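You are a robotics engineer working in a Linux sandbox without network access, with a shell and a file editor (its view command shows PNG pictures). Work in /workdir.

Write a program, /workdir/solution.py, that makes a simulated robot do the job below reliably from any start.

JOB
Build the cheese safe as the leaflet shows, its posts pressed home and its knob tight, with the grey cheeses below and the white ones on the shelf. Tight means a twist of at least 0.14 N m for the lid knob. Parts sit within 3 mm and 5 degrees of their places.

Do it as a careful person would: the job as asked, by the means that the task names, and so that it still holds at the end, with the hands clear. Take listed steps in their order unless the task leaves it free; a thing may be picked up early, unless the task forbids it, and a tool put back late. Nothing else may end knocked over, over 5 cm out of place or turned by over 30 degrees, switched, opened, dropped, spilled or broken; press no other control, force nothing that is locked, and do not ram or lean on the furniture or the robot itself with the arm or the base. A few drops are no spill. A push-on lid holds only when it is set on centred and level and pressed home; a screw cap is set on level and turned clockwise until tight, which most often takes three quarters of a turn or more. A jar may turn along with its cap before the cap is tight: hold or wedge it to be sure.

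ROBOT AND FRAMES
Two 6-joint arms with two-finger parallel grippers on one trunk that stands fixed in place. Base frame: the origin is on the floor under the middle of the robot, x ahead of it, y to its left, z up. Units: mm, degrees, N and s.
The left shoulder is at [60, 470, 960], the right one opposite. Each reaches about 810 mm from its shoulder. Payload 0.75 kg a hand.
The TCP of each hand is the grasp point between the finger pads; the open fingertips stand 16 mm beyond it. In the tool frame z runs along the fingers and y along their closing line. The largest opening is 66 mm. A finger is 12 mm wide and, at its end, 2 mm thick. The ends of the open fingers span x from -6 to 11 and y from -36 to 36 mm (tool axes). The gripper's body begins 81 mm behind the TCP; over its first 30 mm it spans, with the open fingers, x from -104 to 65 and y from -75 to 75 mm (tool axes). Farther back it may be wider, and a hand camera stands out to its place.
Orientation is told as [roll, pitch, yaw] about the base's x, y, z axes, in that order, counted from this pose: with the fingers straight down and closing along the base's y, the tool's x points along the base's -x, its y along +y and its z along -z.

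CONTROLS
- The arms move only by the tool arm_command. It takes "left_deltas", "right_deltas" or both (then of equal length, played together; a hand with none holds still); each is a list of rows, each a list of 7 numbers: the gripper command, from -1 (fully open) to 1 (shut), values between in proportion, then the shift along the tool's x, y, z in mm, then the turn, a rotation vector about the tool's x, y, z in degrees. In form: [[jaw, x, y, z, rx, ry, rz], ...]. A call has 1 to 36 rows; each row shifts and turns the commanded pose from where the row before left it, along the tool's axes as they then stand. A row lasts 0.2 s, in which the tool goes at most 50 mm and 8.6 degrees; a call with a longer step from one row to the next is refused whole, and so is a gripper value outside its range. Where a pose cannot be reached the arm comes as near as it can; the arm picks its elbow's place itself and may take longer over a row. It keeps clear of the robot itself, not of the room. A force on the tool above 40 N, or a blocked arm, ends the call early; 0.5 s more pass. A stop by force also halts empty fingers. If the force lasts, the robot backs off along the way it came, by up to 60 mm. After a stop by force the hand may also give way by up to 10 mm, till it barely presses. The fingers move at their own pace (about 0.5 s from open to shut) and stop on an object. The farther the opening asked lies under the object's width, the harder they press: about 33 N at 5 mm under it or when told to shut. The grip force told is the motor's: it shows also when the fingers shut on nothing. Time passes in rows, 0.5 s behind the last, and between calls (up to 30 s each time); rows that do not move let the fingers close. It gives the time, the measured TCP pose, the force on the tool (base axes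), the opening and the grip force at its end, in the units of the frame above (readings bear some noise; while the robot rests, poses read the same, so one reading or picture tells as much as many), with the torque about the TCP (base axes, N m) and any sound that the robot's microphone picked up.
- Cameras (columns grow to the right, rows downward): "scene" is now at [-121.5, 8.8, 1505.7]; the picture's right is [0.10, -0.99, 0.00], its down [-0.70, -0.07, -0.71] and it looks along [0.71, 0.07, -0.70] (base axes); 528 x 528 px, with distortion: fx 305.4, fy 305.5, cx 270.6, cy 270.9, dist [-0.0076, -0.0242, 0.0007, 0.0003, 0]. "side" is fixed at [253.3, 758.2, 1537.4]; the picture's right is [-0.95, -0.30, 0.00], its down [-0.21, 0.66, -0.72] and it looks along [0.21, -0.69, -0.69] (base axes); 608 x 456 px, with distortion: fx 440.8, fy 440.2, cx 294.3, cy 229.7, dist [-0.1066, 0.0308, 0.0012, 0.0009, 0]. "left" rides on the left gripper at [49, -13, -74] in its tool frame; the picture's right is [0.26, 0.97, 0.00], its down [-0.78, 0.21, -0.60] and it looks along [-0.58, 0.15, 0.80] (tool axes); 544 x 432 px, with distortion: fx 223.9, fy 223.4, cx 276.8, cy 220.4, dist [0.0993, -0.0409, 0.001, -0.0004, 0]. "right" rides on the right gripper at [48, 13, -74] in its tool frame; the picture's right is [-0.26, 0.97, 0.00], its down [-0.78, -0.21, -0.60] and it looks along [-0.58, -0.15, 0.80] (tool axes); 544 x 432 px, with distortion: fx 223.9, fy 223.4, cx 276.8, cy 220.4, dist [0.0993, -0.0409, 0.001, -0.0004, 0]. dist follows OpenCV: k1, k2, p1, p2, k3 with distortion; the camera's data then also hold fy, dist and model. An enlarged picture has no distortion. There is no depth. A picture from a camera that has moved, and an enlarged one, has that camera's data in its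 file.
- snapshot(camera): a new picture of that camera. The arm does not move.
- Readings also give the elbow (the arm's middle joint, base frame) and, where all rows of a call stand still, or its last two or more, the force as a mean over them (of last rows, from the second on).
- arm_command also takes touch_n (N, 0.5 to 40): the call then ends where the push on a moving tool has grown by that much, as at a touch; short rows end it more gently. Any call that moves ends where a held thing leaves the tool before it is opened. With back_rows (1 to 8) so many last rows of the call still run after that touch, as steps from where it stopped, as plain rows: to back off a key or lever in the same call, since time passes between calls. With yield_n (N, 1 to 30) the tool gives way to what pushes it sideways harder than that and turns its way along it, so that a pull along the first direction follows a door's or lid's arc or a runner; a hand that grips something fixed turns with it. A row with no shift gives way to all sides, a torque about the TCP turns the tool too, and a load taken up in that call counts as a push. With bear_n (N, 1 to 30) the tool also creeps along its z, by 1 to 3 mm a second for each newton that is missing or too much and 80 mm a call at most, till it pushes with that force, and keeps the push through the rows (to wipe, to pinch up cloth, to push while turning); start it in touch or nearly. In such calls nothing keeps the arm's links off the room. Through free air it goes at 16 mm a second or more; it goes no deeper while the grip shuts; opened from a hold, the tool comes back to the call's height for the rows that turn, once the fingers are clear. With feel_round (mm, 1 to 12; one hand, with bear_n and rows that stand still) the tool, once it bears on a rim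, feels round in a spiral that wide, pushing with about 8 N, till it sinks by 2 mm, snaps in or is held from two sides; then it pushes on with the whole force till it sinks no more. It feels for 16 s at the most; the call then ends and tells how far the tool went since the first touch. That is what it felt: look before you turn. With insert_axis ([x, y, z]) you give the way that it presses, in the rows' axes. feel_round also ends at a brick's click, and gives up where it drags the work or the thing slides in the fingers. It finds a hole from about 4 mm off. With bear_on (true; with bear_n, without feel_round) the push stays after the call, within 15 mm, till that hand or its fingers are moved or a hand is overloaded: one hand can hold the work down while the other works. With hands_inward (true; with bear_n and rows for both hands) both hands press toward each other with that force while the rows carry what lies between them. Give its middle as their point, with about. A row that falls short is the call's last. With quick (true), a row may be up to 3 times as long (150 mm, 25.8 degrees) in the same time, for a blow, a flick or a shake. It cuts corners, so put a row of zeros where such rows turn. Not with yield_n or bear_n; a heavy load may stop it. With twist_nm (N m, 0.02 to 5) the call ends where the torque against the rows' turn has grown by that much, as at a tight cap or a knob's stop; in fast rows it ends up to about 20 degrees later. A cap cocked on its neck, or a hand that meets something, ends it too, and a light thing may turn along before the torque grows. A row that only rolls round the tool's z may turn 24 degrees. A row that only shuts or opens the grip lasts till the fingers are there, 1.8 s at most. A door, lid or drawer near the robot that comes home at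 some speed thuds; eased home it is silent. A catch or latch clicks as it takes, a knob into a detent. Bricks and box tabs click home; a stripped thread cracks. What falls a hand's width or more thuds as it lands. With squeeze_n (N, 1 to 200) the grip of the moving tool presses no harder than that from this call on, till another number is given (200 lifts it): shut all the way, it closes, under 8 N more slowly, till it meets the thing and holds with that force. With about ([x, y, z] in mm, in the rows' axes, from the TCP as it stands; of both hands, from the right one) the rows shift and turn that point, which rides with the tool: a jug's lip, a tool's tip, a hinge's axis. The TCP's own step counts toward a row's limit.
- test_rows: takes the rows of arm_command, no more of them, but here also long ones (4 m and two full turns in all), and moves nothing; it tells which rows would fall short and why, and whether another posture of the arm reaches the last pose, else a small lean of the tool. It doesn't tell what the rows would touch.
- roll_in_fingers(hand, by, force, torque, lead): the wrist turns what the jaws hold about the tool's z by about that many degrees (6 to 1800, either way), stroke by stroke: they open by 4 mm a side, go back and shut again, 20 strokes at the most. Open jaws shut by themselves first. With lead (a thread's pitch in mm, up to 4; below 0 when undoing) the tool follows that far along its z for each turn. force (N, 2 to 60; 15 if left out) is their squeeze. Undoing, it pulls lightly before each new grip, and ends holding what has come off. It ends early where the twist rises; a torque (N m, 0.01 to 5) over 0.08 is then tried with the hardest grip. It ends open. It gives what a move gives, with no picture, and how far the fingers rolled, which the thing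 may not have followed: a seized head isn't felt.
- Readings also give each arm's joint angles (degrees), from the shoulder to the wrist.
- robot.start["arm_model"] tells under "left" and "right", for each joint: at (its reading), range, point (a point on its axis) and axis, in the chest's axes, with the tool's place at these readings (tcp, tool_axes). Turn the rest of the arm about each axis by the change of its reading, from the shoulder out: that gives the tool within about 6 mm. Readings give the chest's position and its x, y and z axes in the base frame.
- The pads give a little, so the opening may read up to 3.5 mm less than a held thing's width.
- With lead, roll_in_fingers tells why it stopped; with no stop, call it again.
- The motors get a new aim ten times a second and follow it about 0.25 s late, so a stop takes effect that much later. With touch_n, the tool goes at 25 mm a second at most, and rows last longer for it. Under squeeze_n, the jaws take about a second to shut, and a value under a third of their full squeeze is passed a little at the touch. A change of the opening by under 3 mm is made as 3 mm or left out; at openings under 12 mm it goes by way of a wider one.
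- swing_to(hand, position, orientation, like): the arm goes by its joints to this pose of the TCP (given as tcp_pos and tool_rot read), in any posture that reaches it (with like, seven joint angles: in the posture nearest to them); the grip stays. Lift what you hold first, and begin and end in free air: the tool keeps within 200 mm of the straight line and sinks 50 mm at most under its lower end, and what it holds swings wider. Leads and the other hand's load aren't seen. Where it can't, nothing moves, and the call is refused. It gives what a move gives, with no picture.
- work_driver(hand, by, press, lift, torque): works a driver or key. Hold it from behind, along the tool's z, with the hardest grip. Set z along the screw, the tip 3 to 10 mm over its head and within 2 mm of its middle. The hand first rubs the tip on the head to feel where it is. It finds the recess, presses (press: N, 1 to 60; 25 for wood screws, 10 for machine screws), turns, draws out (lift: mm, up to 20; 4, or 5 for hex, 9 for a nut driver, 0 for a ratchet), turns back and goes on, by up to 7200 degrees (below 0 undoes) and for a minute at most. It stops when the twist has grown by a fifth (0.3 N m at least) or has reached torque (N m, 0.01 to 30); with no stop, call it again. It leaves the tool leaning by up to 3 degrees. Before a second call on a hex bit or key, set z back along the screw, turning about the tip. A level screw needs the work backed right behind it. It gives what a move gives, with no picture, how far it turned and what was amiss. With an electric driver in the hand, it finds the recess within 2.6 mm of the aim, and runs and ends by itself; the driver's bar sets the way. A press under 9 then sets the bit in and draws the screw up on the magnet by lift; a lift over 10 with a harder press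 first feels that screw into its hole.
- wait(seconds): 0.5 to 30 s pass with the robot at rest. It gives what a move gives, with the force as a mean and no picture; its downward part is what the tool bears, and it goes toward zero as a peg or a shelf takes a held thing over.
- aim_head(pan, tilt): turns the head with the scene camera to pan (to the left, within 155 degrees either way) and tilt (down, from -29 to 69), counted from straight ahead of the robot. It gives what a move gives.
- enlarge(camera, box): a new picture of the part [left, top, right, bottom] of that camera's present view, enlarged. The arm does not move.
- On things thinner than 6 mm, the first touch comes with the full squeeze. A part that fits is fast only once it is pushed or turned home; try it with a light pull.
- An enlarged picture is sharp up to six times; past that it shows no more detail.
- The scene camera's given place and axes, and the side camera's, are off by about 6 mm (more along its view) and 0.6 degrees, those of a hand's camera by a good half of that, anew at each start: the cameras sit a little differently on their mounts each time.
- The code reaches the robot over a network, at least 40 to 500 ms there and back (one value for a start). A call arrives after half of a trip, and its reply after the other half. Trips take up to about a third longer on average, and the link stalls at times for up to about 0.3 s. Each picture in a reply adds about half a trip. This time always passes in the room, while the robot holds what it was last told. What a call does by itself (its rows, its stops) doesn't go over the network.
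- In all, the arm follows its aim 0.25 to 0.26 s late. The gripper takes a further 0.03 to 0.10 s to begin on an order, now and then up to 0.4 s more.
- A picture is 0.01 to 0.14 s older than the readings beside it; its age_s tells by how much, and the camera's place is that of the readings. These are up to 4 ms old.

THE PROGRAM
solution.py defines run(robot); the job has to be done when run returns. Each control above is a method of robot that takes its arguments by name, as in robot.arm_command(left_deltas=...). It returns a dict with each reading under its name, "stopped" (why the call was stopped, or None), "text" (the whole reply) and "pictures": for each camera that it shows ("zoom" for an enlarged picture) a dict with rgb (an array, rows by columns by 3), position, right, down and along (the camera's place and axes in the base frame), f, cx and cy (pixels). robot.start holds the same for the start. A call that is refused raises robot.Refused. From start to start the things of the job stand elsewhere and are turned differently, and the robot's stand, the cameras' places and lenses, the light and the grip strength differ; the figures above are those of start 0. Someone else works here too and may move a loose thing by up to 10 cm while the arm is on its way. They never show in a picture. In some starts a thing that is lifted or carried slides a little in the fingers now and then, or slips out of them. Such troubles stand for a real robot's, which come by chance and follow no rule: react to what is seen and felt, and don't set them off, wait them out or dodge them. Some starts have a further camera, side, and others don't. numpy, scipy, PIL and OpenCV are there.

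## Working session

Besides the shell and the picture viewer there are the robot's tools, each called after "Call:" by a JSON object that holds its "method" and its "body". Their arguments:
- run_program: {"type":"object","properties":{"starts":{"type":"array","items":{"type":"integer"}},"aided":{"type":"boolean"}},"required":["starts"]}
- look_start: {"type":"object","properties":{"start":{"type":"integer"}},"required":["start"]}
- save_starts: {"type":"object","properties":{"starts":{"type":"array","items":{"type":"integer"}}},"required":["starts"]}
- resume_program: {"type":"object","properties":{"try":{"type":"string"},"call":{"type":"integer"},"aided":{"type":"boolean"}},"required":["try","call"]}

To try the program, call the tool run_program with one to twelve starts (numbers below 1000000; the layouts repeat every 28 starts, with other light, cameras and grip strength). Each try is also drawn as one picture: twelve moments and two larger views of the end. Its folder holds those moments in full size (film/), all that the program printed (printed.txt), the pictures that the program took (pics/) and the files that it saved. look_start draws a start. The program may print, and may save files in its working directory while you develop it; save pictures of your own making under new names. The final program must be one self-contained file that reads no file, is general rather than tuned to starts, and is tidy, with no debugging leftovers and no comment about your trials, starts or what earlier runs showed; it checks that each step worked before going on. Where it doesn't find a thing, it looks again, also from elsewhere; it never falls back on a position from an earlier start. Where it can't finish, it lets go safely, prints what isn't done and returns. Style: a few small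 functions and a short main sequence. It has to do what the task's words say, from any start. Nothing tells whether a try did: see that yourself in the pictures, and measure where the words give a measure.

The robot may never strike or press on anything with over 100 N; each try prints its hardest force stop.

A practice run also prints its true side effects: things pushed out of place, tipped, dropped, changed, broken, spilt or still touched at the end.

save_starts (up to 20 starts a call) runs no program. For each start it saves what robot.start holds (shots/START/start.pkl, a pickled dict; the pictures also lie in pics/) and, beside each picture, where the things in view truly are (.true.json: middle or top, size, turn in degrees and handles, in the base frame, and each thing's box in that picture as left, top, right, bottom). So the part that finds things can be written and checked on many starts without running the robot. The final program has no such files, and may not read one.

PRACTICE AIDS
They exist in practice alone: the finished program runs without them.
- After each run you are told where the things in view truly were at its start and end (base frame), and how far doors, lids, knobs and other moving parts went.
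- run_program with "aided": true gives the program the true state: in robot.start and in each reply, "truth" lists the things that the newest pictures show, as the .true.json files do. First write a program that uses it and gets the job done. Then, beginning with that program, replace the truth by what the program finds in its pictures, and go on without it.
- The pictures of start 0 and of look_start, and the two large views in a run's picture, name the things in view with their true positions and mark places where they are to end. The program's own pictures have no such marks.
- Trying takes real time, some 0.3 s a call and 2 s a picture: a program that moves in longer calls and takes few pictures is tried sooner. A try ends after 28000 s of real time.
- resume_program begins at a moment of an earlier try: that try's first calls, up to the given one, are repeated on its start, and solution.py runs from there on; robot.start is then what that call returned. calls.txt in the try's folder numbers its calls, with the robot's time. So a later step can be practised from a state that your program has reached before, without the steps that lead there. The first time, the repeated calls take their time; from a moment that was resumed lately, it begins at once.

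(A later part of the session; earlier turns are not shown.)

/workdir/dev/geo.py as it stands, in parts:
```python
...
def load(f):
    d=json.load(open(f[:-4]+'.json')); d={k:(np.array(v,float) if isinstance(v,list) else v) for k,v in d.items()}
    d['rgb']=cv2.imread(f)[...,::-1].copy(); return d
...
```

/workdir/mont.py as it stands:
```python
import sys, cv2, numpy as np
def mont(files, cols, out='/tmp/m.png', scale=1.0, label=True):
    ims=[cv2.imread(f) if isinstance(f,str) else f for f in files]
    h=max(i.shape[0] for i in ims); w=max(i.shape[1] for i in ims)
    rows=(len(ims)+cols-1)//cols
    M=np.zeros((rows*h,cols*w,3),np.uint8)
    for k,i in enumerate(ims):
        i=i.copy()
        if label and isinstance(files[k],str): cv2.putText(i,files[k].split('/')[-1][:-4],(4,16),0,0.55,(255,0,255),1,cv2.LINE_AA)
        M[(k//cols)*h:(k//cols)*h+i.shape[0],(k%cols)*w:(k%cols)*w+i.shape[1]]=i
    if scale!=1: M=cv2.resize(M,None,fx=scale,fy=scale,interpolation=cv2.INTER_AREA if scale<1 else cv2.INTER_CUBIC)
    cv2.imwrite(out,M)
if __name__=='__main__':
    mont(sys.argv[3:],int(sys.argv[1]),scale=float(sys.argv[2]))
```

```bash
cd /workdir && ls && wc -l src/*.py dev/*.py && cat src/00_head.py src/10_geometry.py src/20_shapes.py
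```

```text
dev
mont.py
pics
runs
shots
solution.py
src
start0
   10 src/00_head.py
  167 src/10_geometry.py
   61 src/20_shapes.py
  186 src/30_vision.py
   55 src/40_arm.py
   34 dev/ex.py
   15 dev/geo.py
   27 dev/shapefit.py
   27 dev/vis.py
  582 total
"""Builds the cheese safe: posts, grey cheeses, end panels, shelf, white cheeses, long panels, lid, knob."""
from itertools import product

import cv2
import numpy as np
from scipy.linalg import block_diag
from scipy.spatial import ConvexHull
from scipy.spatial.transform import Rotation


# ---------------------------------------------------------------- geometry

def unit(v):
    return v / np.maximum(np.linalg.norm(v, axis=-1, keepdims=True), 1e-9)


def pose(at=(0, 0, 0), turn=(0, 0, 0)):
    """A 4 x 4 pose from a place and a rotation matrix or a rotation vector in degrees."""
    T = np.eye(4)
    T[:3, :3] = turn if np.ndim(turn) == 2 else cv2.Rodrigues(np.radians(turn))[0]
    T[:3, 3] = at
    return T


def spin(yaw, at=(0, 0, 0)):
    return pose(at, (0, 0, yaw))


def inverse(T):
    return pose(-T[:3, :3].T @ T[:3, 3], T[:3, :3].T)


def step_of(T):
    """The shift and the rotation vector (degrees) of a pose."""
    return np.r_[T[:3, 3], Rotation.from_matrix(T[:3, :3]).as_rotvec(degrees=True)]


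def carry(T, points):
    return np.asarray(points, float) @ T[:3, :3].T + T[:3, 3]


def yaw_of(T):
    return np.degrees(np.arctan2(T[1, 0], T[0, 0]))


def lean_of(T):
    return np.degrees(np.arccos(np.clip(T[2, 2], -1, 1)))


def wrap(angle, period=360):
    return (angle + period / 2) % period - period / 2


def box(xs, ys, zs):
    return np.array(list(product(xs, ys, zs)), float)


def ring(radius, z, x=0, y=0, count=48):
    a = np.linspace(0, 2 * np.pi, count, endpoint=False)
    return np.c_[x + radius * np.cos(a), y + radius * np.sin(a), np.full(count, float(z))]


def lathe(*profile):
    return np.vstack([ring(radius, z) for radius, z in profile])


def rounded(xs, ys, zs, radius):
    ball = unit(box(*[(-1, -.4, 0, .4, 1)] * 3))
    ball = ball[np.abs(box(*[(-1, -.4, 0, .4, 1)] * 3)).max(1) == 1]
    core = box(*[(lo + radius, hi - radius) for lo, hi in (xs, ys, zs)])
    return (core[:, None] + radius * ball).reshape(-1, 3)


def strew(a, b, gap):
    """Points along the segments a-b, with the segments' directions."""
    count = np.ceil(np.linalg.norm(b - a, axis=1) / gap).astype(int)
    which = np.repeat(np.arange(len(a)), count)
    share = (np.arange(len(which)) - np.repeat(np.cumsum(count) - count, count) + .5) / count[which]
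    return a[which] + share[:, None] * (b - a)[which], unit(b - a)[which], which


class Block:
    """A convex piece of a thing."""

    def __init__(self, points):
        self.hull = ConvexHull(points)
        self.points = points[self.hull.vertices]
        self.planes = np.unique(self.hull.equations.round(4), axis=0)
        if len(self.planes) > 40:
            normals = unit(box(*[(-1, 0, 1)] * 3))
            normals = np.vstack([normals[normals.any(1)], ring(1, 0, count=24)])
            self.planes = np.c_[normals, -(self.points @ normals.T).max(0)]
        self.middle = (self.points.min(0) + self.points.max(0)) / 2
        self.radius = np.linalg.norm(self.points - self.middle, axis=1).max()

    def gap(self, points):
        return (points @ self.planes[:, :3].T + self.planes[:, 3]).max(-1)

    def hides(self, eye, points, slack=.15):
        """Which points the block hides from the eye."""
        rays = points - eye
        near = np.linalg.norm(np.cross(unit(rays), self.middle - eye), axis=1) < self.radius
        rate = rays[near] @ self.planes[:, :3].T
        cut = -(self.planes[:, :3] @ eye + self.planes[:, 3] + slack) / np.where(rate == 0, 1e-9, rate)
        enter = np.where(rate < 0, cut, 0).max(1, initial=0)
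        near[near] = enter < np.where(rate >= 0, cut, 1).min(1, initial=1)
        return near

    def creases(self):
        """Points on the sharp edges, their directions and the normals of the two faces."""
        hull = self.hull
        face, corner = np.nonzero(hull.neighbors > np.arange(len(hull.neighbors))[:, None])
        one, two = hull.equations[face, :3], hull.equations[hull.neighbors[face, corner], :3]
        sharp = (one * two).sum(1) < .85
        ends = [hull.points[hull.simplices[face, (corner + k) % 3]][sharp] for k in (1, 2)]
        points, ways, which = strew(*ends, .7)
        return points, ways, one[sharp][which], two[sharp][which]


class Shape:
    """Sharp blocks show their edges, soft ones their outline, plain ones only hide things."""

    def __init__(self, sharp=(), soft=(), plain=(), drawn=()):
        sharp, self.soft, plain = ([Block(b) for b in kind] for kind in (sharp, soft, plain))
        self.blocks = sharp + self.soft + plain
        lines = [strew(loop, np.roll(loop, -1, 0), .7)[:2] for loop in drawn]
        for block in sharp:
            points, ways, one, two = block.creases()
            shut = [self.gap(points + .3 * side) < 0 for side in (one - two, two - one, one + two)]
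            real = (shut[0] == shut[1]) & ~shut[2]
            lines.append((points[real], ways[real]))
        self.edges = [np.vstack([line[k] for line in lines] + [np.zeros((0, 3))]) for k in (0, 1)]

    def gap(self, points):
        return np.min([block.gap(points) for block in self.blocks], axis=0)

    def lines(self, eye):
        """The points and directions of the lines that an eye there sees."""
        seen = ~np.any([b.hides(eye, self.edges[0]) for b in self.blocks], axis=0)
        found = [[part[seen] for part in self.edges]]
        for block in self.soft:
            rays, ahead = block.points - eye, unit(block.middle - eye)
            if (rays @ ahead).min() > 1:
                flat = (rays / (rays @ ahead)[:, None]) @ np.linalg.svd(ahead[None])[2][1:].T
                loop = block.points[ConvexHull(flat).vertices]
                points, ways, _ = strew(loop, np.roll(loop, -1, 0), .7)
                others = [b for b in self.blocks if b is not block]
                seen = ~np.any([b.hides(eye, points, -.3) for b in others] + [np.zeros(len(points))], axis=0)
                found.append((points[seen], ways[seen]))
        return [np.vstack([line[k] for line in found]) for k in (0, 1)]


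class Body:
    """A thing or a frame whose pose counts from its parent's."""

    def __init__(self, name, shape=None, local=None, parent=None):
        self.name, self.shape, self.parent = name, shape, parent
        self.local = np.eye(4) if local is None else local

    @property
    def pose(self):
        return self.local if self.parent is None else self.parent.pose @ self.local

    @property
    def at(self):
        return self.pose[:3, 3]

    def put(self, T):
        self.local = T if self.parent is None else inverse(self.parent.pose) @ T

    def attach(self, parent):
        T, self.parent = self.pose, parent
        self.put(T)

    def rides_on(self, other):
        return self is other or self.parent is not None and self.parent.rides_on(other)

# ---------------------------------------------------------------- the kit (mm)

def square(half, x, y, z):
    return np.array([[x + i * half, y + j * half, z] for i, j in ((1, 1), (-1, 1), (-1, -1), (1, -1))])


def base_shape(hx=65, hy=95, hole=7.3, disc=28, dy=45, r=3, thick=26):
    holes = [square(hole, x, y, 0) for x in (-hx, hx) for y in (-hy, hy)]
    return Shape(soft=[rounded((-85, 85), (-115, 115), (-thick, 0), r)], drawn=holes + [ring(disc, 0, y=y) for y in (-dy, dy)])


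def post_shape(w=12, slot=3.5, mouth=6, taper=8, core=6, ctop=127.8, top=128, ten=7):
    horn = np.vstack([box((slot, w), (slot, w), (0, top - taper)), box((mouth, w), (mouth, w), (top,))])
    horns = [carry(spin(yaw), horn) for yaw in (0, 90, 180, 270)]
    return Shape(sharp=horns + [box((-core, core), (-core, core), (0, ctop)), box((-ten, ten), (-ten, ten), (-18, 0))])


def panel_shape(half=58, bar=16, rail=16, cut=4, ledge=0, lz=60, lt=8, ld=12, t=3):
    def slab(y0, y1, z0, z1):
        return box((-t, t), (y0, y1), (z0, z1))
    stile = np.vstack([slab(half - bar, half - cut, 0, 128), slab(half - bar, half, cut, 128 - cut)])
    bars = [stile, stile * (1, -1, 1), slab(bar - half, half - bar, 0, rail), slab(bar - half, half - bar, 128 - rail, 128)]
    mesh = box((-.3, .3), (bar - half, half - bar), (rail, 128 - rail))
    return Shape(sharp=bars + [box((-ld, -t), (-ledge, ledge), (lz - lt, lz))] * (ledge > 0), plain=[mesh])


def end_shape(half=58, bar=16, rail=16, cut=4, ledge=45, lz=60, lt=8, ld=12, t=3):
    return panel_shape(half, bar, rail, cut, ledge, lz, lt, ld, t)


def long_shape(half=88, bar=16, rail=16, cut=4, t=3):
    return panel_shape(half, bar, rail, cut, t=t)


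def rack_shape(half=40, gap=4, out=14, high=20):
    return Shape(sharp=[box((side * gap, side * out), (-half, half), (0, high)) for side in (-1, 1)])


def stand_shape(hx=16, hy=110, high=17):
    return Shape(sharp=[box((-hx, hx), (-hy, hy), (0, high))])


def shelf_shape(hl=90.5, hw=50.5, slat=8.5, pitch=21, t=5, bt=8, bw=6, bx=84, disc=28, dx=44, dz=5.3, pr=9, pz=42, pr0=6, pz1=25):
    slats = [box((-hl, hl), (y - slat, y + slat), (0, t)) for y in pitch * np.arange(-2, 3)]
    battens = [box((x - bw, x + bw), (-hw, hw), (t, bt)) for x in (-bx, 0, bx)]
    peg = lathe((pr0, bt), (pr, pz1), (pr, pz - 4), (pr - 3, pz))
    return Shape(sharp=slats + battens, soft=[peg], plain=[lathe((disc, t), (disc, dz)) + (x, 0, 0) for x in (-dx, dx)],
                 drawn=[ring(disc, dz, x=x) for x in (-dx, dx)])


def lid_shape(top=16, bottom=6, r=2, sr=4, sz=26, hx=85, hy=115):
    return Shape(soft=[rounded((-hx, hx), (-hy, hy), (bottom, top), r), lathe((sr, top), (sr, sz - 1), (sr - 1, sz))])


def cheese_shape(r0=21, r1=24.5, z1=8, r2=23, z2=3):
    return Shape(soft=[lathe((r0, 0), (r2, z2), (r1, z1), (r1, 32 - z1), (r2, 32 - z2), (r0, 32))])


def knob_shape(rb=11, zb=12, r0=11, z0=14, r1=17, z1=21, z2=29, r3=11):
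    return Shape(soft=[lathe((rb, 0), (rb, zb)), lathe((r0, z0), (r1, z1), (r1, z2), (r3, 36))])
```

```bash
cd /workdir && cat src/30_vision.py src/40_arm.py dev/vis.py dev/shapefit.py dev/ex.py
```

```text
# ---------------------------------------------------------------- fitting shapes to pictures

BINS = 12


class View:
    """A picture without distortion, taken by a camera (a Body), and the edges in it."""

    def __init__(self, picture, camera):
        self.camera, self.rgb = camera, picture['rgb']
        self.f, self.centre = picture['f'], np.array([picture['cx'], picture['cy']])
        self.size = np.array(self.rgb.shape[1::-1])
        smooth = cv2.GaussianBlur(self.rgb.astype(np.float32), (0, 0), 1.1)
        self.gx, self.gy = (cv2.Sobel(smooth, -1, *d, scale=1 / 8) for d in ((1, 0), (0, 1)))
        self.faint = max(1.2, 2.5 * np.percentile(np.linalg.norm(self.gx, axis=2), 45))
        self.maps = {}

    def project(self, points):
        p = carry(inverse(self.camera.pose), points)
        return self.centre + self.f * p[:, :2] / np.maximum(p[:, 2:], 1e-3), p

    def rays(self, pixels):
        flat = (np.asarray(pixels, float) - self.centre) / self.f
        return np.c_[flat, np.ones(len(flat))] @ self.camera.pose[:3, :3].T

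    def flow(self, points):
        """How each point's pixel moves with the point."""
        p = self.project(points)[1]
        lens = np.zeros((len(p), 2, 3))
        lens[:, 0, 0] = lens[:, 1, 1] = 1
        lens[:, :, 2] = -p[:, :2] / p[:, 2:]
        return self.f / p[:, 2, None, None] * lens @ self.camera.pose[:3, :3].T

    def nearness(self, reach):
        """For each edge direction, how much nearer than usual each pixel is to such an edge."""
        if 0 not in self.maps:
            xx, xy, yy = ((a * b).sum(2) for a, b in ((self.gx, self.gx), (self.gx, self.gy), (self.gy, self.gy)))
            angle, power = np.arctan2(2 * xy, xx - yy) / 2, np.sqrt(xx + yy)
            gx, gy = (np.int16(40 * power * way(angle)) for way in (np.cos, np.sin))
            edge = cv2.Canny(gx, gy, 40 * self.faint, 70 * self.faint, L2gradient=True) > 0
            along = [np.abs(wrap(angle * BINS / np.pi - k, BINS)) < 1 for k in range(BINS)]
            self.maps[0] = [cv2.distanceTransform(np.uint8(~(edge & a)), cv2.DIST_L2, 3) for a in along]
        if reach not in self.maps:
            near = [np.exp(-np.minimum(d / reach, 9) ** 2 / 2) for d in self.maps[0]]
            near = np.array([n - .8 * cv2.blur(n, (int(8 * reach + 9),) * 2) for n in near])
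            self.maps[reach] = np.pad(near, ((0, 0), (1, 1), (1, 1)))
        return self.maps[reach]

    def crossings(self, pixels, normals, reach):
        """The offsets and strengths of the edges that lie along each pixel's normal."""
        along = np.c_[-normals[:, 1], normals[:, 0]]
        offsets = np.arange(-reach - 1, reach + 2)
        across = aside = 0
        for side in (-2, 0, 2):
            at = np.float32((pixels + side * along)[:, None] + offsets[:, None] * normals[:, None])
            gx, gy = (cv2.remap(g, at, None, cv2.INTER_LINEAR) for g in (self.gx, self.gy))
            across = across + (gx * normals[:, 0, None, None] + gy * normals[:, 1, None, None]) / 3
            aside = aside + np.abs(gx * along[:, 0, None, None] + gy * along[:, 1, None, None]) / 3
        across, aside = np.linalg.norm(across, axis=2), np.linalg.norm(aside, axis=2)
        a, b, c = across[:, :-2], across[:, 1:-1], across[:, 2:]
        clear = (b - 2 * aside[:, 1:-1]) / self.faint
        strength = np.where((b > a) & (b >= c), np.clip(clear, 0, 5) / 5, 0)
        return offsets[1:-1] + np.clip((a - c) / np.minimum(2 * (a + c - 2 * b), -1e-6), -1, 1), strength


def hidden(eye, points, bodies):
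    out = np.zeros(len(points), bool)
    for body in bodies:
        back = inverse(body.pose)
        own_eye, own = carry(back, eye), carry(back, points)
        for block in body.shape.blocks:
            out |= block.hides(own_eye, own)
    return out


class Marks:
    """The points on a body's lines that a view should show."""

    def __init__(self, view, body, bodies, gap=7, most=220):
        self.view, self.body = view, body
        own, ways = body.shape.lines(carry(inverse(body.pose), view.camera.at))
        pixels, p = view.project(carry(body.pose, own))
        keep = np.nonzero((p[:, 2] > 15) & ((pixels > 6) & (pixels < view.size - 7)).all(1))[0]
        keep = keep[np.sort(np.unique(pixels[keep] // gap @ [1, 1000], return_index=True)[1])]
        keep = keep[np.linspace(0, len(keep) - 1, min(len(keep), 3 * most)).astype(int)]
        keep = keep[~hidden(view.camera.at, carry(body.pose, own[keep]), [b for b in bodies if b is not body])]
        keep = keep[np.linspace(0, len(keep) - 1, min(len(keep), most)).astype(int)]
        self.own, self.ways = own[keep], ways[keep]

    def linear(self, free):
        """Pixels, edge normals, and the pixels' rates with the free bodies' shifts and turns."""
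        points = carry(self.body.pose, self.own)
        flow = self.view.flow(points)
        way = unit(np.einsum('nij,nj->ni', flow, self.ways @ self.body.pose[:3, :3].T))
        rates = np.zeros((len(points), 2, 6 * len(free)))
        for k, body in enumerate(free):
            sign = int(self.body.rides_on(body)) - int(self.view.camera.rides_on(body))
            if sign:
                axes = body.pose[:3, :3]
                turns = np.cross(axes.T, (points - body.at)[:, None]).transpose(0, 2, 1)
                rates[:, :, 6 * k:6 * k + 6] = sign * np.concatenate([flow @ axes, flow @ np.radians(turns)], 2)
        return self.view.project(points)[0], np.c_[-way[:, 1], way[:, 0]], rates


class Fit:
    """Moves free bodies, each within its spread (mm, degrees), till the seen ones' lines lie on edges."""

    def __init__(self, views, seen, spreads, bodies):
        self.views, self.seen, self.bodies, self.free = views, seen, bodies, list(spreads)
        self.start = [body.local for body in self.free]
        self.prior = block_diag(*[np.diag(np.square(s)) if np.ndim(s) == 1 else s for s in spreads.values()])
        self.cover, self.shift = self.prior, np.zeros(len(self.prior))
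        self.random = np.random.default_rng(0)
        self.mark()

    def mark(self):
        marks = [Marks(view, body, self.bodies) for view in self.views for body in self.seen]
        self.marks = [m for m in marks if len(m.own) > 3]

    def move_to(self, shift):
        self.shift = shift
        for body, start, step in zip(self.free, self.start, shift.reshape(-1, 6)):
            body.local = start @ pose(step[:3], step[3:])

    def search(self, tries=2500):
        """Finds the rough poses: a cloud of guesses is drawn together, from coarse to fine."""
        if not self.marks:
            return self
        linear = [[part[::1 + len(m.own) // 70] for part in m.linear(self.free)] for m in self.marks]
        root, weight = np.linalg.cholesky(self.prior), np.linalg.inv(self.prior)
        cloud = self.random.normal(size=(tries, len(root))) @ root.T
        cloud[0] = self.shift
        wide = np.percentile(np.concatenate([np.linalg.norm(rates @ root, axis=(1, 2)) for *_, rates in linear]), 75)
        for k, reach in enumerate([r for r in (12, 8, 5) if r < wide / 2.5] + [3, 3, 2, 2]):
            score = -np.einsum('ni,ij,nj->n', cloud, weight, cloud) / 6
            for m, (pixels, normals, rates) in zip(self.marks, linear):
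                at = np.float32(rates) @ np.float32(cloud - self.shift).T + np.float32(pixels[:, :, None] + 1.5)
                u, v = (np.clip(at[:, i], 0, m.view.size[i] + 1).astype(np.int32) for i in (0, 1))
                way = np.round(np.arctan2(normals[:, 1], normals[:, 0]) * BINS / np.pi).astype(int) % BINS
                score += m.view.nearness(reach)[way[:, None], v, u].sum(0)
            best = cloud[np.argsort(-score)[:tries // 60]]
            rates = np.concatenate([rates for *_, rates in linear])
            sharp = np.einsum('nij,nik->jk', rates, rates) / len(rates) / (.6 * reach) ** 2
            jitter = np.linalg.cholesky(np.linalg.inv(sharp + weight * (2 + k)))
            cloud = best[self.random.integers(len(best), size=tries)]
            cloud += self.random.normal(size=cloud.shape) @ jitter.T * self.random.uniform(.3, 1.5, (tries, 1))
            cloud[:len(best)] = best
        self.move_to(best[0])
        self.mark()
        return self

    def polish(self, reaches=(5, 3, 2, 1.3)):
        """Settles the poses on the edges, and notes how well each body's lines are met."""
        weight, self.met = np.linalg.inv(self.prior), {}
        for reach in reaches if self.marks else ():
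            found, span = [], int(2.5 * reach) + 2
            for m in self.marks:
                pixels, normals, rates = m.linear(self.free)
                found.append((np.einsum('ni,nij->nj', normals, rates), *m.view.crossings(pixels, normals, span)))
            rates, offsets, strength = (np.vstack(part) for part in zip(*found))
            step = np.zeros(len(weight))
            for _ in range(6):
                miss = offsets - (rates @ step)[:, None]
                likely = strength * np.exp(-(miss / reach) ** 2 / 2)
                share = likely / (.08 + likely.sum(1, keepdims=True))
                firm = rates.T @ (rates * share.sum(1)[:, None]) / 4 + weight
                step += np.linalg.solve(firm, rates.T @ (share * miss).sum(1) / 4 - weight @ (self.shift + step))
            self.cover = np.linalg.inv(firm)
            self.move_to(self.shift + step)
            hits = np.split(likely.max(1) > .12, np.cumsum([len(m.own) for m in self.marks])[:-1])
            self.met = dict(zip(self.marks, hits))
        return self

    def count(self, body=None, view=None):
        """How many marks of a body or a view there are, and what share of them lies on an edge."""
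        hits = [h for m, h in self.met.items() if body in (None, m.body) and view in (None, m.view)]
        total = sum(map(len, hits))
        return total, sum(h.sum() for h in hits) / max(total, 1)

    def spread(self, body):
        k = 6 * self.free.index(body)
        return self.cover[k:k + 6, k:k + 6]

    def undo(self):
        self.move_to(0 * self.shift)

# ---------------------------------------------------------------- the arms

DOWN = np.diag([-1., 1, -1])
UPPER, CRANK, FOREARM, HAND = 305.9, 11.31, 300., 199.7
LIMITS = np.array([[-175, 175], [-104, 70], [2, 178], [-175, 175], [-105, 126], [-175, 175]])


def about(axis, degrees):
    return cv2.Rodrigues(np.radians(degrees) * np.eye(3)[axis])[0]


class Chain:
    """An arm's joints: waist, shoulder, elbow, forearm roll, wrist pitch, wrist roll."""

    def __init__(self, shoulder):
        self.shoulder, self.sign = np.array(shoulder, float), -np.sign(shoulder[1])

    def links(self, q):
        """The tool's pose, a point on each joint's axis, and the axes."""
        waist = about(2, self.sign * q[0])
        fore = waist @ about(1, q[1] + q[2])
        elbow = self.shoulder + UPPER * (waist @ about(1, q[1] + CRANK))[:, 2]
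        wrist = elbow + FOREARM * fore[:, 2]
        rolled = fore @ about(2, self.sign * q[3])
        tool = rolled @ about(1, q[4]) @ about(2, self.sign * q[5])
        axes = [(0, 0, self.sign), waist[:, 1], waist[:, 1], self.sign * fore[:, 2], rolled[:, 1], self.sign * tool[:, 2]]
        return pose(wrist + HAND * tool[:, 2], tool), np.array([self.shoulder] * 2 + [elbow] + [wrist] * 3), np.array(axes)

    def tool(self, q):
        return self.links(q)[0]

    def rates(self, q):
        """The tool's shift and turn (base axes) for a degree of each joint."""
        tool, points, axes = self.links(q)
        return np.vstack([np.radians(np.cross(axes, tool[:3, 3] - points)).T, axes.T])

    def joints(self, tool, like=None):
        """The joint angles for a tool pose (the wrist's posture nearest to like), or None out of reach."""
        x, y, z = tool[:3, 3] - HAND * tool[:3, 2] - self.shoulder
        far = np.sqrt(x * x + y * y + z * z)
        if far >= UPPER + FOREARM:
            return None
        bend = np.degrees(np.arccos((far ** 2 - UPPER ** 2 - FOREARM ** 2) / (2 * UPPER * FOREARM)))
        lift = np.degrees(np.arccos(z / far) - np.arcsin(FOREARM * np.sin(np.radians(bend)) / far))
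        waist = np.degrees(np.arctan2(y, x))
        R = (about(2, waist) @ about(1, lift + bend)).T @ tool[:3, :3]
        roll, pitch, twist = np.degrees([np.arctan2(R[1, 2], R[0, 2]), np.arccos(np.clip(R[2, 2], -1, 1)), np.arctan2(R[2, 1], -R[2, 0])])
        both = [np.r_[self.sign * waist, lift - CRANK, bend + CRANK, wrap(self.sign * roll + k), pitch * s, wrap(self.sign * twist + k)]
                for k, s in ((0, 1), (180, -1))]
        return both[0] if like is None else min(both, key=lambda q: np.abs(q - like).sum())


def read_pose(reading, side):
    return pose(reading[side + '_tcp_pos'], Rotation.from_euler('xyz', reading[side + '_tool_rot'], degrees=True).as_matrix() @ DOWN)

import json,glob,sys,time,pickle
for _f in sorted(glob.glob('/workdir/src/*.py')):
    exec(compile(open(_f).read(),_f,'exec'))
np.set_printoptions(precision=2,suppress=True,linewidth=200)
sys.path.insert(0,'/workdir')
from mont import mont
def loadpic(f):
    d=json.load(open(f[:-4]+'.json')); d={k:(np.array(v,float) if isinstance(v,list) else v) for k,v in d.items()}
    d['rgb']=cv2.imread(f)[...,::-1].copy(); return undist(d)
def undist(d):
    d=dict(d)
    if 'dist' in d:
        K=np.array([[d['f'],0,d['cx']],[0,d['fy'],d['cy']],[0,0,1]]); K2=K.copy();K2[1,1]=d['f']
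        d['rgb']=cv2.undistort(d['rgb'],K,np.array(d['dist'],float),None,K2)
    return d
def campose(d):
    R=np.c_[d['right'],d['down'],d['along']]; u,_,v=np.linalg.svd(R)
    return pose(d['position'],u@v)
def draw(view,bodies,allb=None,s=2,fit=None):
    im=cv2.resize(view.rgb[...,::-1].copy(),None,fx=s,fy=s,interpolation=cv2.INTER_CUBIC)
    ms=[(m,h) for m,h in fit.met.items() if m.view is view] if fit else [(Marks(view,b,allb or bodies,gap=4,most=2000),None) for b in bodies]
    for m,h in ms:
        px=view.project(carry(m.body.pose,m.own))[0]
        for i,p in enumerate(px):
            c=(255,0,0) if h is None or h[i] else (0,0,255)
            cv2.circle(im,tuple(int(x) for x in ((p+.5)*s-.5)*16),int(14*max(1,s/2)),c,-1,cv2.LINE_AA,4)
    return im
exec(open('/workdir/dev/vis.py').read())
import inspect
def defaults(fn): return {k:p.default for k,p in inspect.signature(fn).parameters.items()}
def lik(views,bodies,allb,sig=1.2):
    tot=0;n=0
    for v in views:
        for b in bodies:
            m=Marks(v,b,allb,gap=5,most=600)
            if len(m.own)<3: continue
            px,nn,_=m.linear([])
            o,s=v.crossings(px,nn,8)
            L=(s*(np.exp(-(o/sig)**2/2)+.3*np.exp(-(o/sig/3)**2/2))).max(1)
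            tot+=L.sum();n+=len(L)
    return tot/max(n,1)
def tune(fn,par,keys,views,bodies,allb,span=2,n=9):
    for k in keys:
        vals=par[k]+np.linspace(-span,span,n); sc=[]
        for x in vals:
            try:
                sh=fn(**{**par,k:x})
                for b in bodies: b.shape=sh
                sc.append(lik(views,bodies,allb))
            except Exception as e: sc.append(0)
        par[k]=round(float(vals[int(np.argmax(sc))]),2)
    sh=fn(**par)
    for b in bodies: b.shape=sh
    print(fn.__name__,par,round(max(sc),3),flush=True)
import numpy as np, cv2, pickle, time
from scipy.spatial.transform import Rotation as Rot
np.set_printoptions(precision=1,suppress=True,linewidth=200)
R0=np.diag([-1.,1,-1])
def rot(rpy): return Rot.from_euler('xyz',rpy,degrees=True).as_matrix()@R0
def rpy(R): return Rot.from_matrix(R@R0).as_euler('xyz',degrees=True)
def tool(az,tilt,roll=0):
    return Rot.from_euler('ZY',[az,-tilt],degrees=True).as_matrix()@R0@Rot.from_euler('z',roll,degrees=True).as_matrix()
class Arm:
    def __init__(s,robot,side):
        s.r=robot; s.side=side; s.jaw=-1; s.upd(robot.start); s.cp,s.cR=s.p,s.R
    def upd(s,r):
        s.last=r; s.p=np.array(r[s.side+'_tcp_pos']); s.R=rot(r[s.side+'_tool_rot']); s.q=r[s.side+'_joint angles']; s.F=np.array(r[s.side+'_ft_force'])
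    def show(s,tag=''):
        r=s.last
        print(tag,s.side,'t',r['clock'],'p',s.p,'err',s.p-s.cp,np.degrees(Rot.from_matrix(s.R@s.cR.T).as_rotvec()),'q',s.q,'F',s.F,'T',r[s.side+'_torque'],'op',r[s.side+'_opening'],r[s.side+'_grasp_force'],r['stopped'])
    def swing(s,p,R):
        s.upd(s.r.swing_to(hand=s.side,position=list(map(float,p)),orientation=list(map(float,rpy(R))))); s.cp,s.cR=np.array(p,float),R; s.show('swing')
    def go(s,p,R=None,step=30,jaw=None,still=1,**kw):
        if jaw is not None: s.jaw=jaw
        p=np.array(p,float); R=s.cR if R is None else R
        rv=Rot.from_matrix(s.cR.T@R).as_rotvec()
        n=max(1,int(np.ceil(max(np.linalg.norm(p-s.cp)/step,np.degrees(np.linalg.norm(rv))/7))))
        rows=[];Rc=s.cR
        for i in range(n):
            rows.append([s.jaw,*map(float,Rc.T@(p-s.cp)/n),*map(float,np.degrees(rv)/n)]); Rc=Rc@Rot.from_rotvec(rv/n).as_matrix()
        rows+=[[s.jaw,0,0,0,0,0,0]]*still
        s.upd(s.r.arm_command(**{s.side+'_deltas':rows},**kw)); s.cp,s.cR=p,R; s.show('go')
        return s.last
def zoom_at(robot,cam,pic,P,mag):
    d=np.array(P)-pic['position']; u=pic['cx']+pic['f']*(d@pic['right'])/(d@pic['along']); v=pic['cy']+pic['f']*(d@pic['down'])/(d@pic['along'])
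    h,w=pic['rgb'].shape[:2]; a,b=w/mag/2,h/mag/2
    u=np.clip(u,a,w-a);v=np.clip(v,b,h-b)
    return robot.enlarge(camera=cam,box=[float(u-a),float(v-b),float(u+a),float(v+b)])['pictures']['zoom']
```

```bash
cd /workdir && cat solution.py | tail -80; cat shots/0/*.true.json | head -c 3500; ls shots/0 shots/0/pics start0/pics
```

```text
import numpy as np, cv2, pickle, time
from scipy.spatial.transform import Rotation as Rot
np.set_printoptions(precision=1,suppress=True,linewidth=200)
R0=np.diag([-1.,1,-1])
def rot(rpy): return Rot.from_euler('xyz',rpy,degrees=True).as_matrix()@R0
def rpy(R): return Rot.from_matrix(R@R0).as_euler('xyz',degrees=True)
def tool(az,tilt,roll=0):
    return Rot.from_euler('ZY',[az,-tilt],degrees=True).as_matrix()@R0@Rot.from_euler('z',roll,degrees=True).as_matrix()
class Arm:
    def __init__(s,robot,side):
        s.r=robot; s.side=side; s.jaw=-1; s.upd(robot.start); s.cp,s.cR=s.p,s.R
    def upd(s,r):
        s.last=r; s.p=np.array(r[s.side+'_tcp_pos']); s.R=rot(r[s.side+'_tool_rot']); s.q=r[s.side+'_joint angles']; s.F=np.array(r[s.side+'_ft_force'])
    def show(s,tag=''):
        r=s.last
        print(tag,s.side,'t',r['clock'],'p',s.p,'err',s.p-s.cp,np.degrees(Rot.from_matrix(s.R@s.cR.T).as_rotvec()),'q',s.q,'F',s.F,'T',r[s.side+'_torque'],'op',r[s.side+'_opening'],r[s.side+'_grasp_force'],r['stopped'])
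    def swing(s,p,R):
        s.upd(s.r.swing_to(hand=s.side,position=list(map(float,p)),orientation=list(map(float,rpy(R))))); s.cp,s.cR=np.array(p,float),R; s.show('swing')
    def go(s,p,R=None,step=30,jaw=None,still=1,**kw):
        if jaw is not None: s.jaw=jaw
        p=np.array(p,float); R=s.cR if R is None else R
        rv=Rot.from_matrix(s.cR.T@R).as_rotvec()
        n=max(1,int(np.ceil(max(np.linalg.norm(p-s.cp)/step,np.degrees(np.linalg.norm(rv))/7))))
        rows=[];Rc=s.cR
        for i in range(n):
            rows.append([s.jaw,*map(float,Rc.T@(p-s.cp)/n),*map(float,np.degrees(rv)/n)]); Rc=Rc@Rot.from_rotvec(rv/n).as_matrix()
        rows+=[[s.jaw,0,0,0,0,0,0]]*still
        s.upd(s.r.arm_command(**{s.side+'_deltas':rows},**kw)); s.cp,s.cR=p,R; s.show('go')
        return s.last
def zoom_at(robot,cam,pic,P,mag):
    d=np.array(P)-pic['position']; u=pic['cx']+pic['f']*(d@pic['right'])/(d@pic['along']); v=pic['cy']+pic['f']*(d@pic['down'])/(d@pic['along'])
    h,w=pic['rgb'].shape[:2]; a,b=w/mag/2,h/mag/2
    u=np.clip(u,a,w-a);v=np.clip(v,b,h-b)
    return robot.enlarge(camera=cam,box=[float(u-a),float(v-b),float(u+a),float(v+b)])['pictures']['zoom']
import json
def wrist_ok(side,p,R):
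    w=np.array(p)-200*R[:,2]-[60,470 if side=='left' else -470,960]
    return 330<np.linalg.norm(w)<585
def run(robot):
    L=Arm(robot,'left');R=Arm(robot,'right')
    base=[t for t in robot.start['truth'] if t['name']=='cheese safe base'][0]['centre']
    log=[]
    rng=np.random.default_rng(int(abs(robot.start['left_tcp_pos'][0]*10)))
    def rec(A,pic=None):
        r={k:v for k,v in A.last.items() if k not in('text','pictures')}
        log.append(dict(side=A.side,cp=A.cp.copy(),cR=A.cR.copy(),r=r,pic=pic))
    def zoom(cam,box): 
        p=robot.enlarge(camera=cam,box=box)['pictures']['zoom']; p['rgb']=cv2.imencode('.jpg',p['rgb'][...,::-1],[1,96])[1]; return p
    for A,sg in ((L,1),(R,-1)): A.go([300,sg*400,1150],tool(0,0))
    for A,sg in ((L,1),(R,-1)):
        A.go([420,sg*330,1100],tool(-sg*20,20))
        for k in range(14):
            while True:
                p=np.array([rng.uniform(430,600),base[1]+sg*rng.uniform(-60,250),rng.uniform(1010,1060)])
                az0=np.degrees(np.arctan2(p[1]-sg*470,p[0]-60))
                tilt=rng.uniform(5,45) if k<7 else rng.uniform(20,60)
                Rr=tool(az0+rng.uniform(-40,40),tilt,rng.uniform(-30,30) if k<7 else 0)
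                if k>=7: Rr=tool(az0+sg*rng.uniform(10,45),tilt,180)
                if k>=7 and p[2]-(90*np.sin(np.radians(tilt))-81*np.cos(np.radians(tilt)))<985: continue
                if wrist_ok(A.side,p,Rr): break
            if k==7:
                A.go([420,sg*330,1120],tool(-sg*20,20)); A.swing([420,sg*330,1120],tool(0,30,180))
            A.go(p,Rr,jaw=[-1,-.5,.3,.7][k%4],still=3)
            pics=[zoom(A.side,[0,0,544,432])]
            if k<4: pics.append(zoom(A.side,[150,100,410,306]))
            rec(A,pics)
            if k%2==0:
                for j in range(4):
                    A.go(A.cp+rng.normal(size=3)*5,Rot.from_rotvec(rng.normal(size=3)*1.5,degrees=True).as_matrix()@A.cR,still=2)
                    rec(A,[zoom(A.side,[0,0,544,432])] if j%2 else None)
        A.go([420,sg*330,1120],tool(0,30,180)); A.go([300,sg*420,1150],tool(0,30,180))
    pickle.dump(dict(log=log,start={k:v for k,v in robot.start.items() if k!='pictures'}),open('log.pkl','wb'))
shots/0:
pics
start.pkl

shots/0/pics:
000_left.json
000_left.png
000_left.true.json
000_right.json
000_right.png
000_right.true.json
000_scene.json
000_scene.png
000_scene.true.json
000_side.json
000_side.png
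000_side.true.json

start0/pics:
000_left.json
000_left.png
000_right.json
000_right.png
000_scene.json
000_scene.png
000_side.json
000_side.pngcat: 'shots/0/*.true.json': No such file or directory
```

View /workdir/start0/pics/000_scene.png

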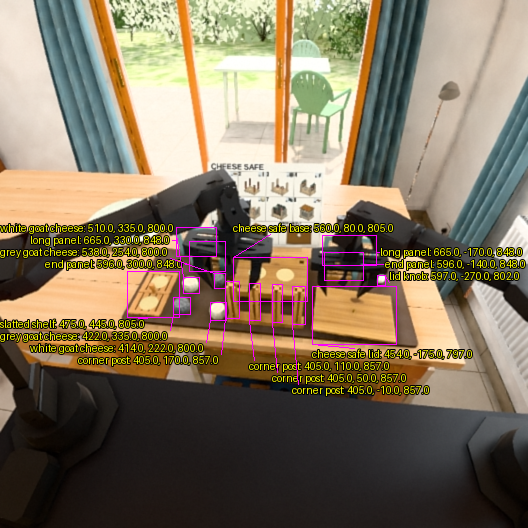

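```bash
cd /workdir && python3 -c "
import json
for t in json.load(open('shots/0/pics/000_scene.true.json')): print(t)
" | cut -c1-330; python3 mont.py 3 1 runs/006_start0/pics/00[6-9]_zoom.png runs/006_start0/pics/01[0-1]_zoom.png
```

```text
time_s
things
```

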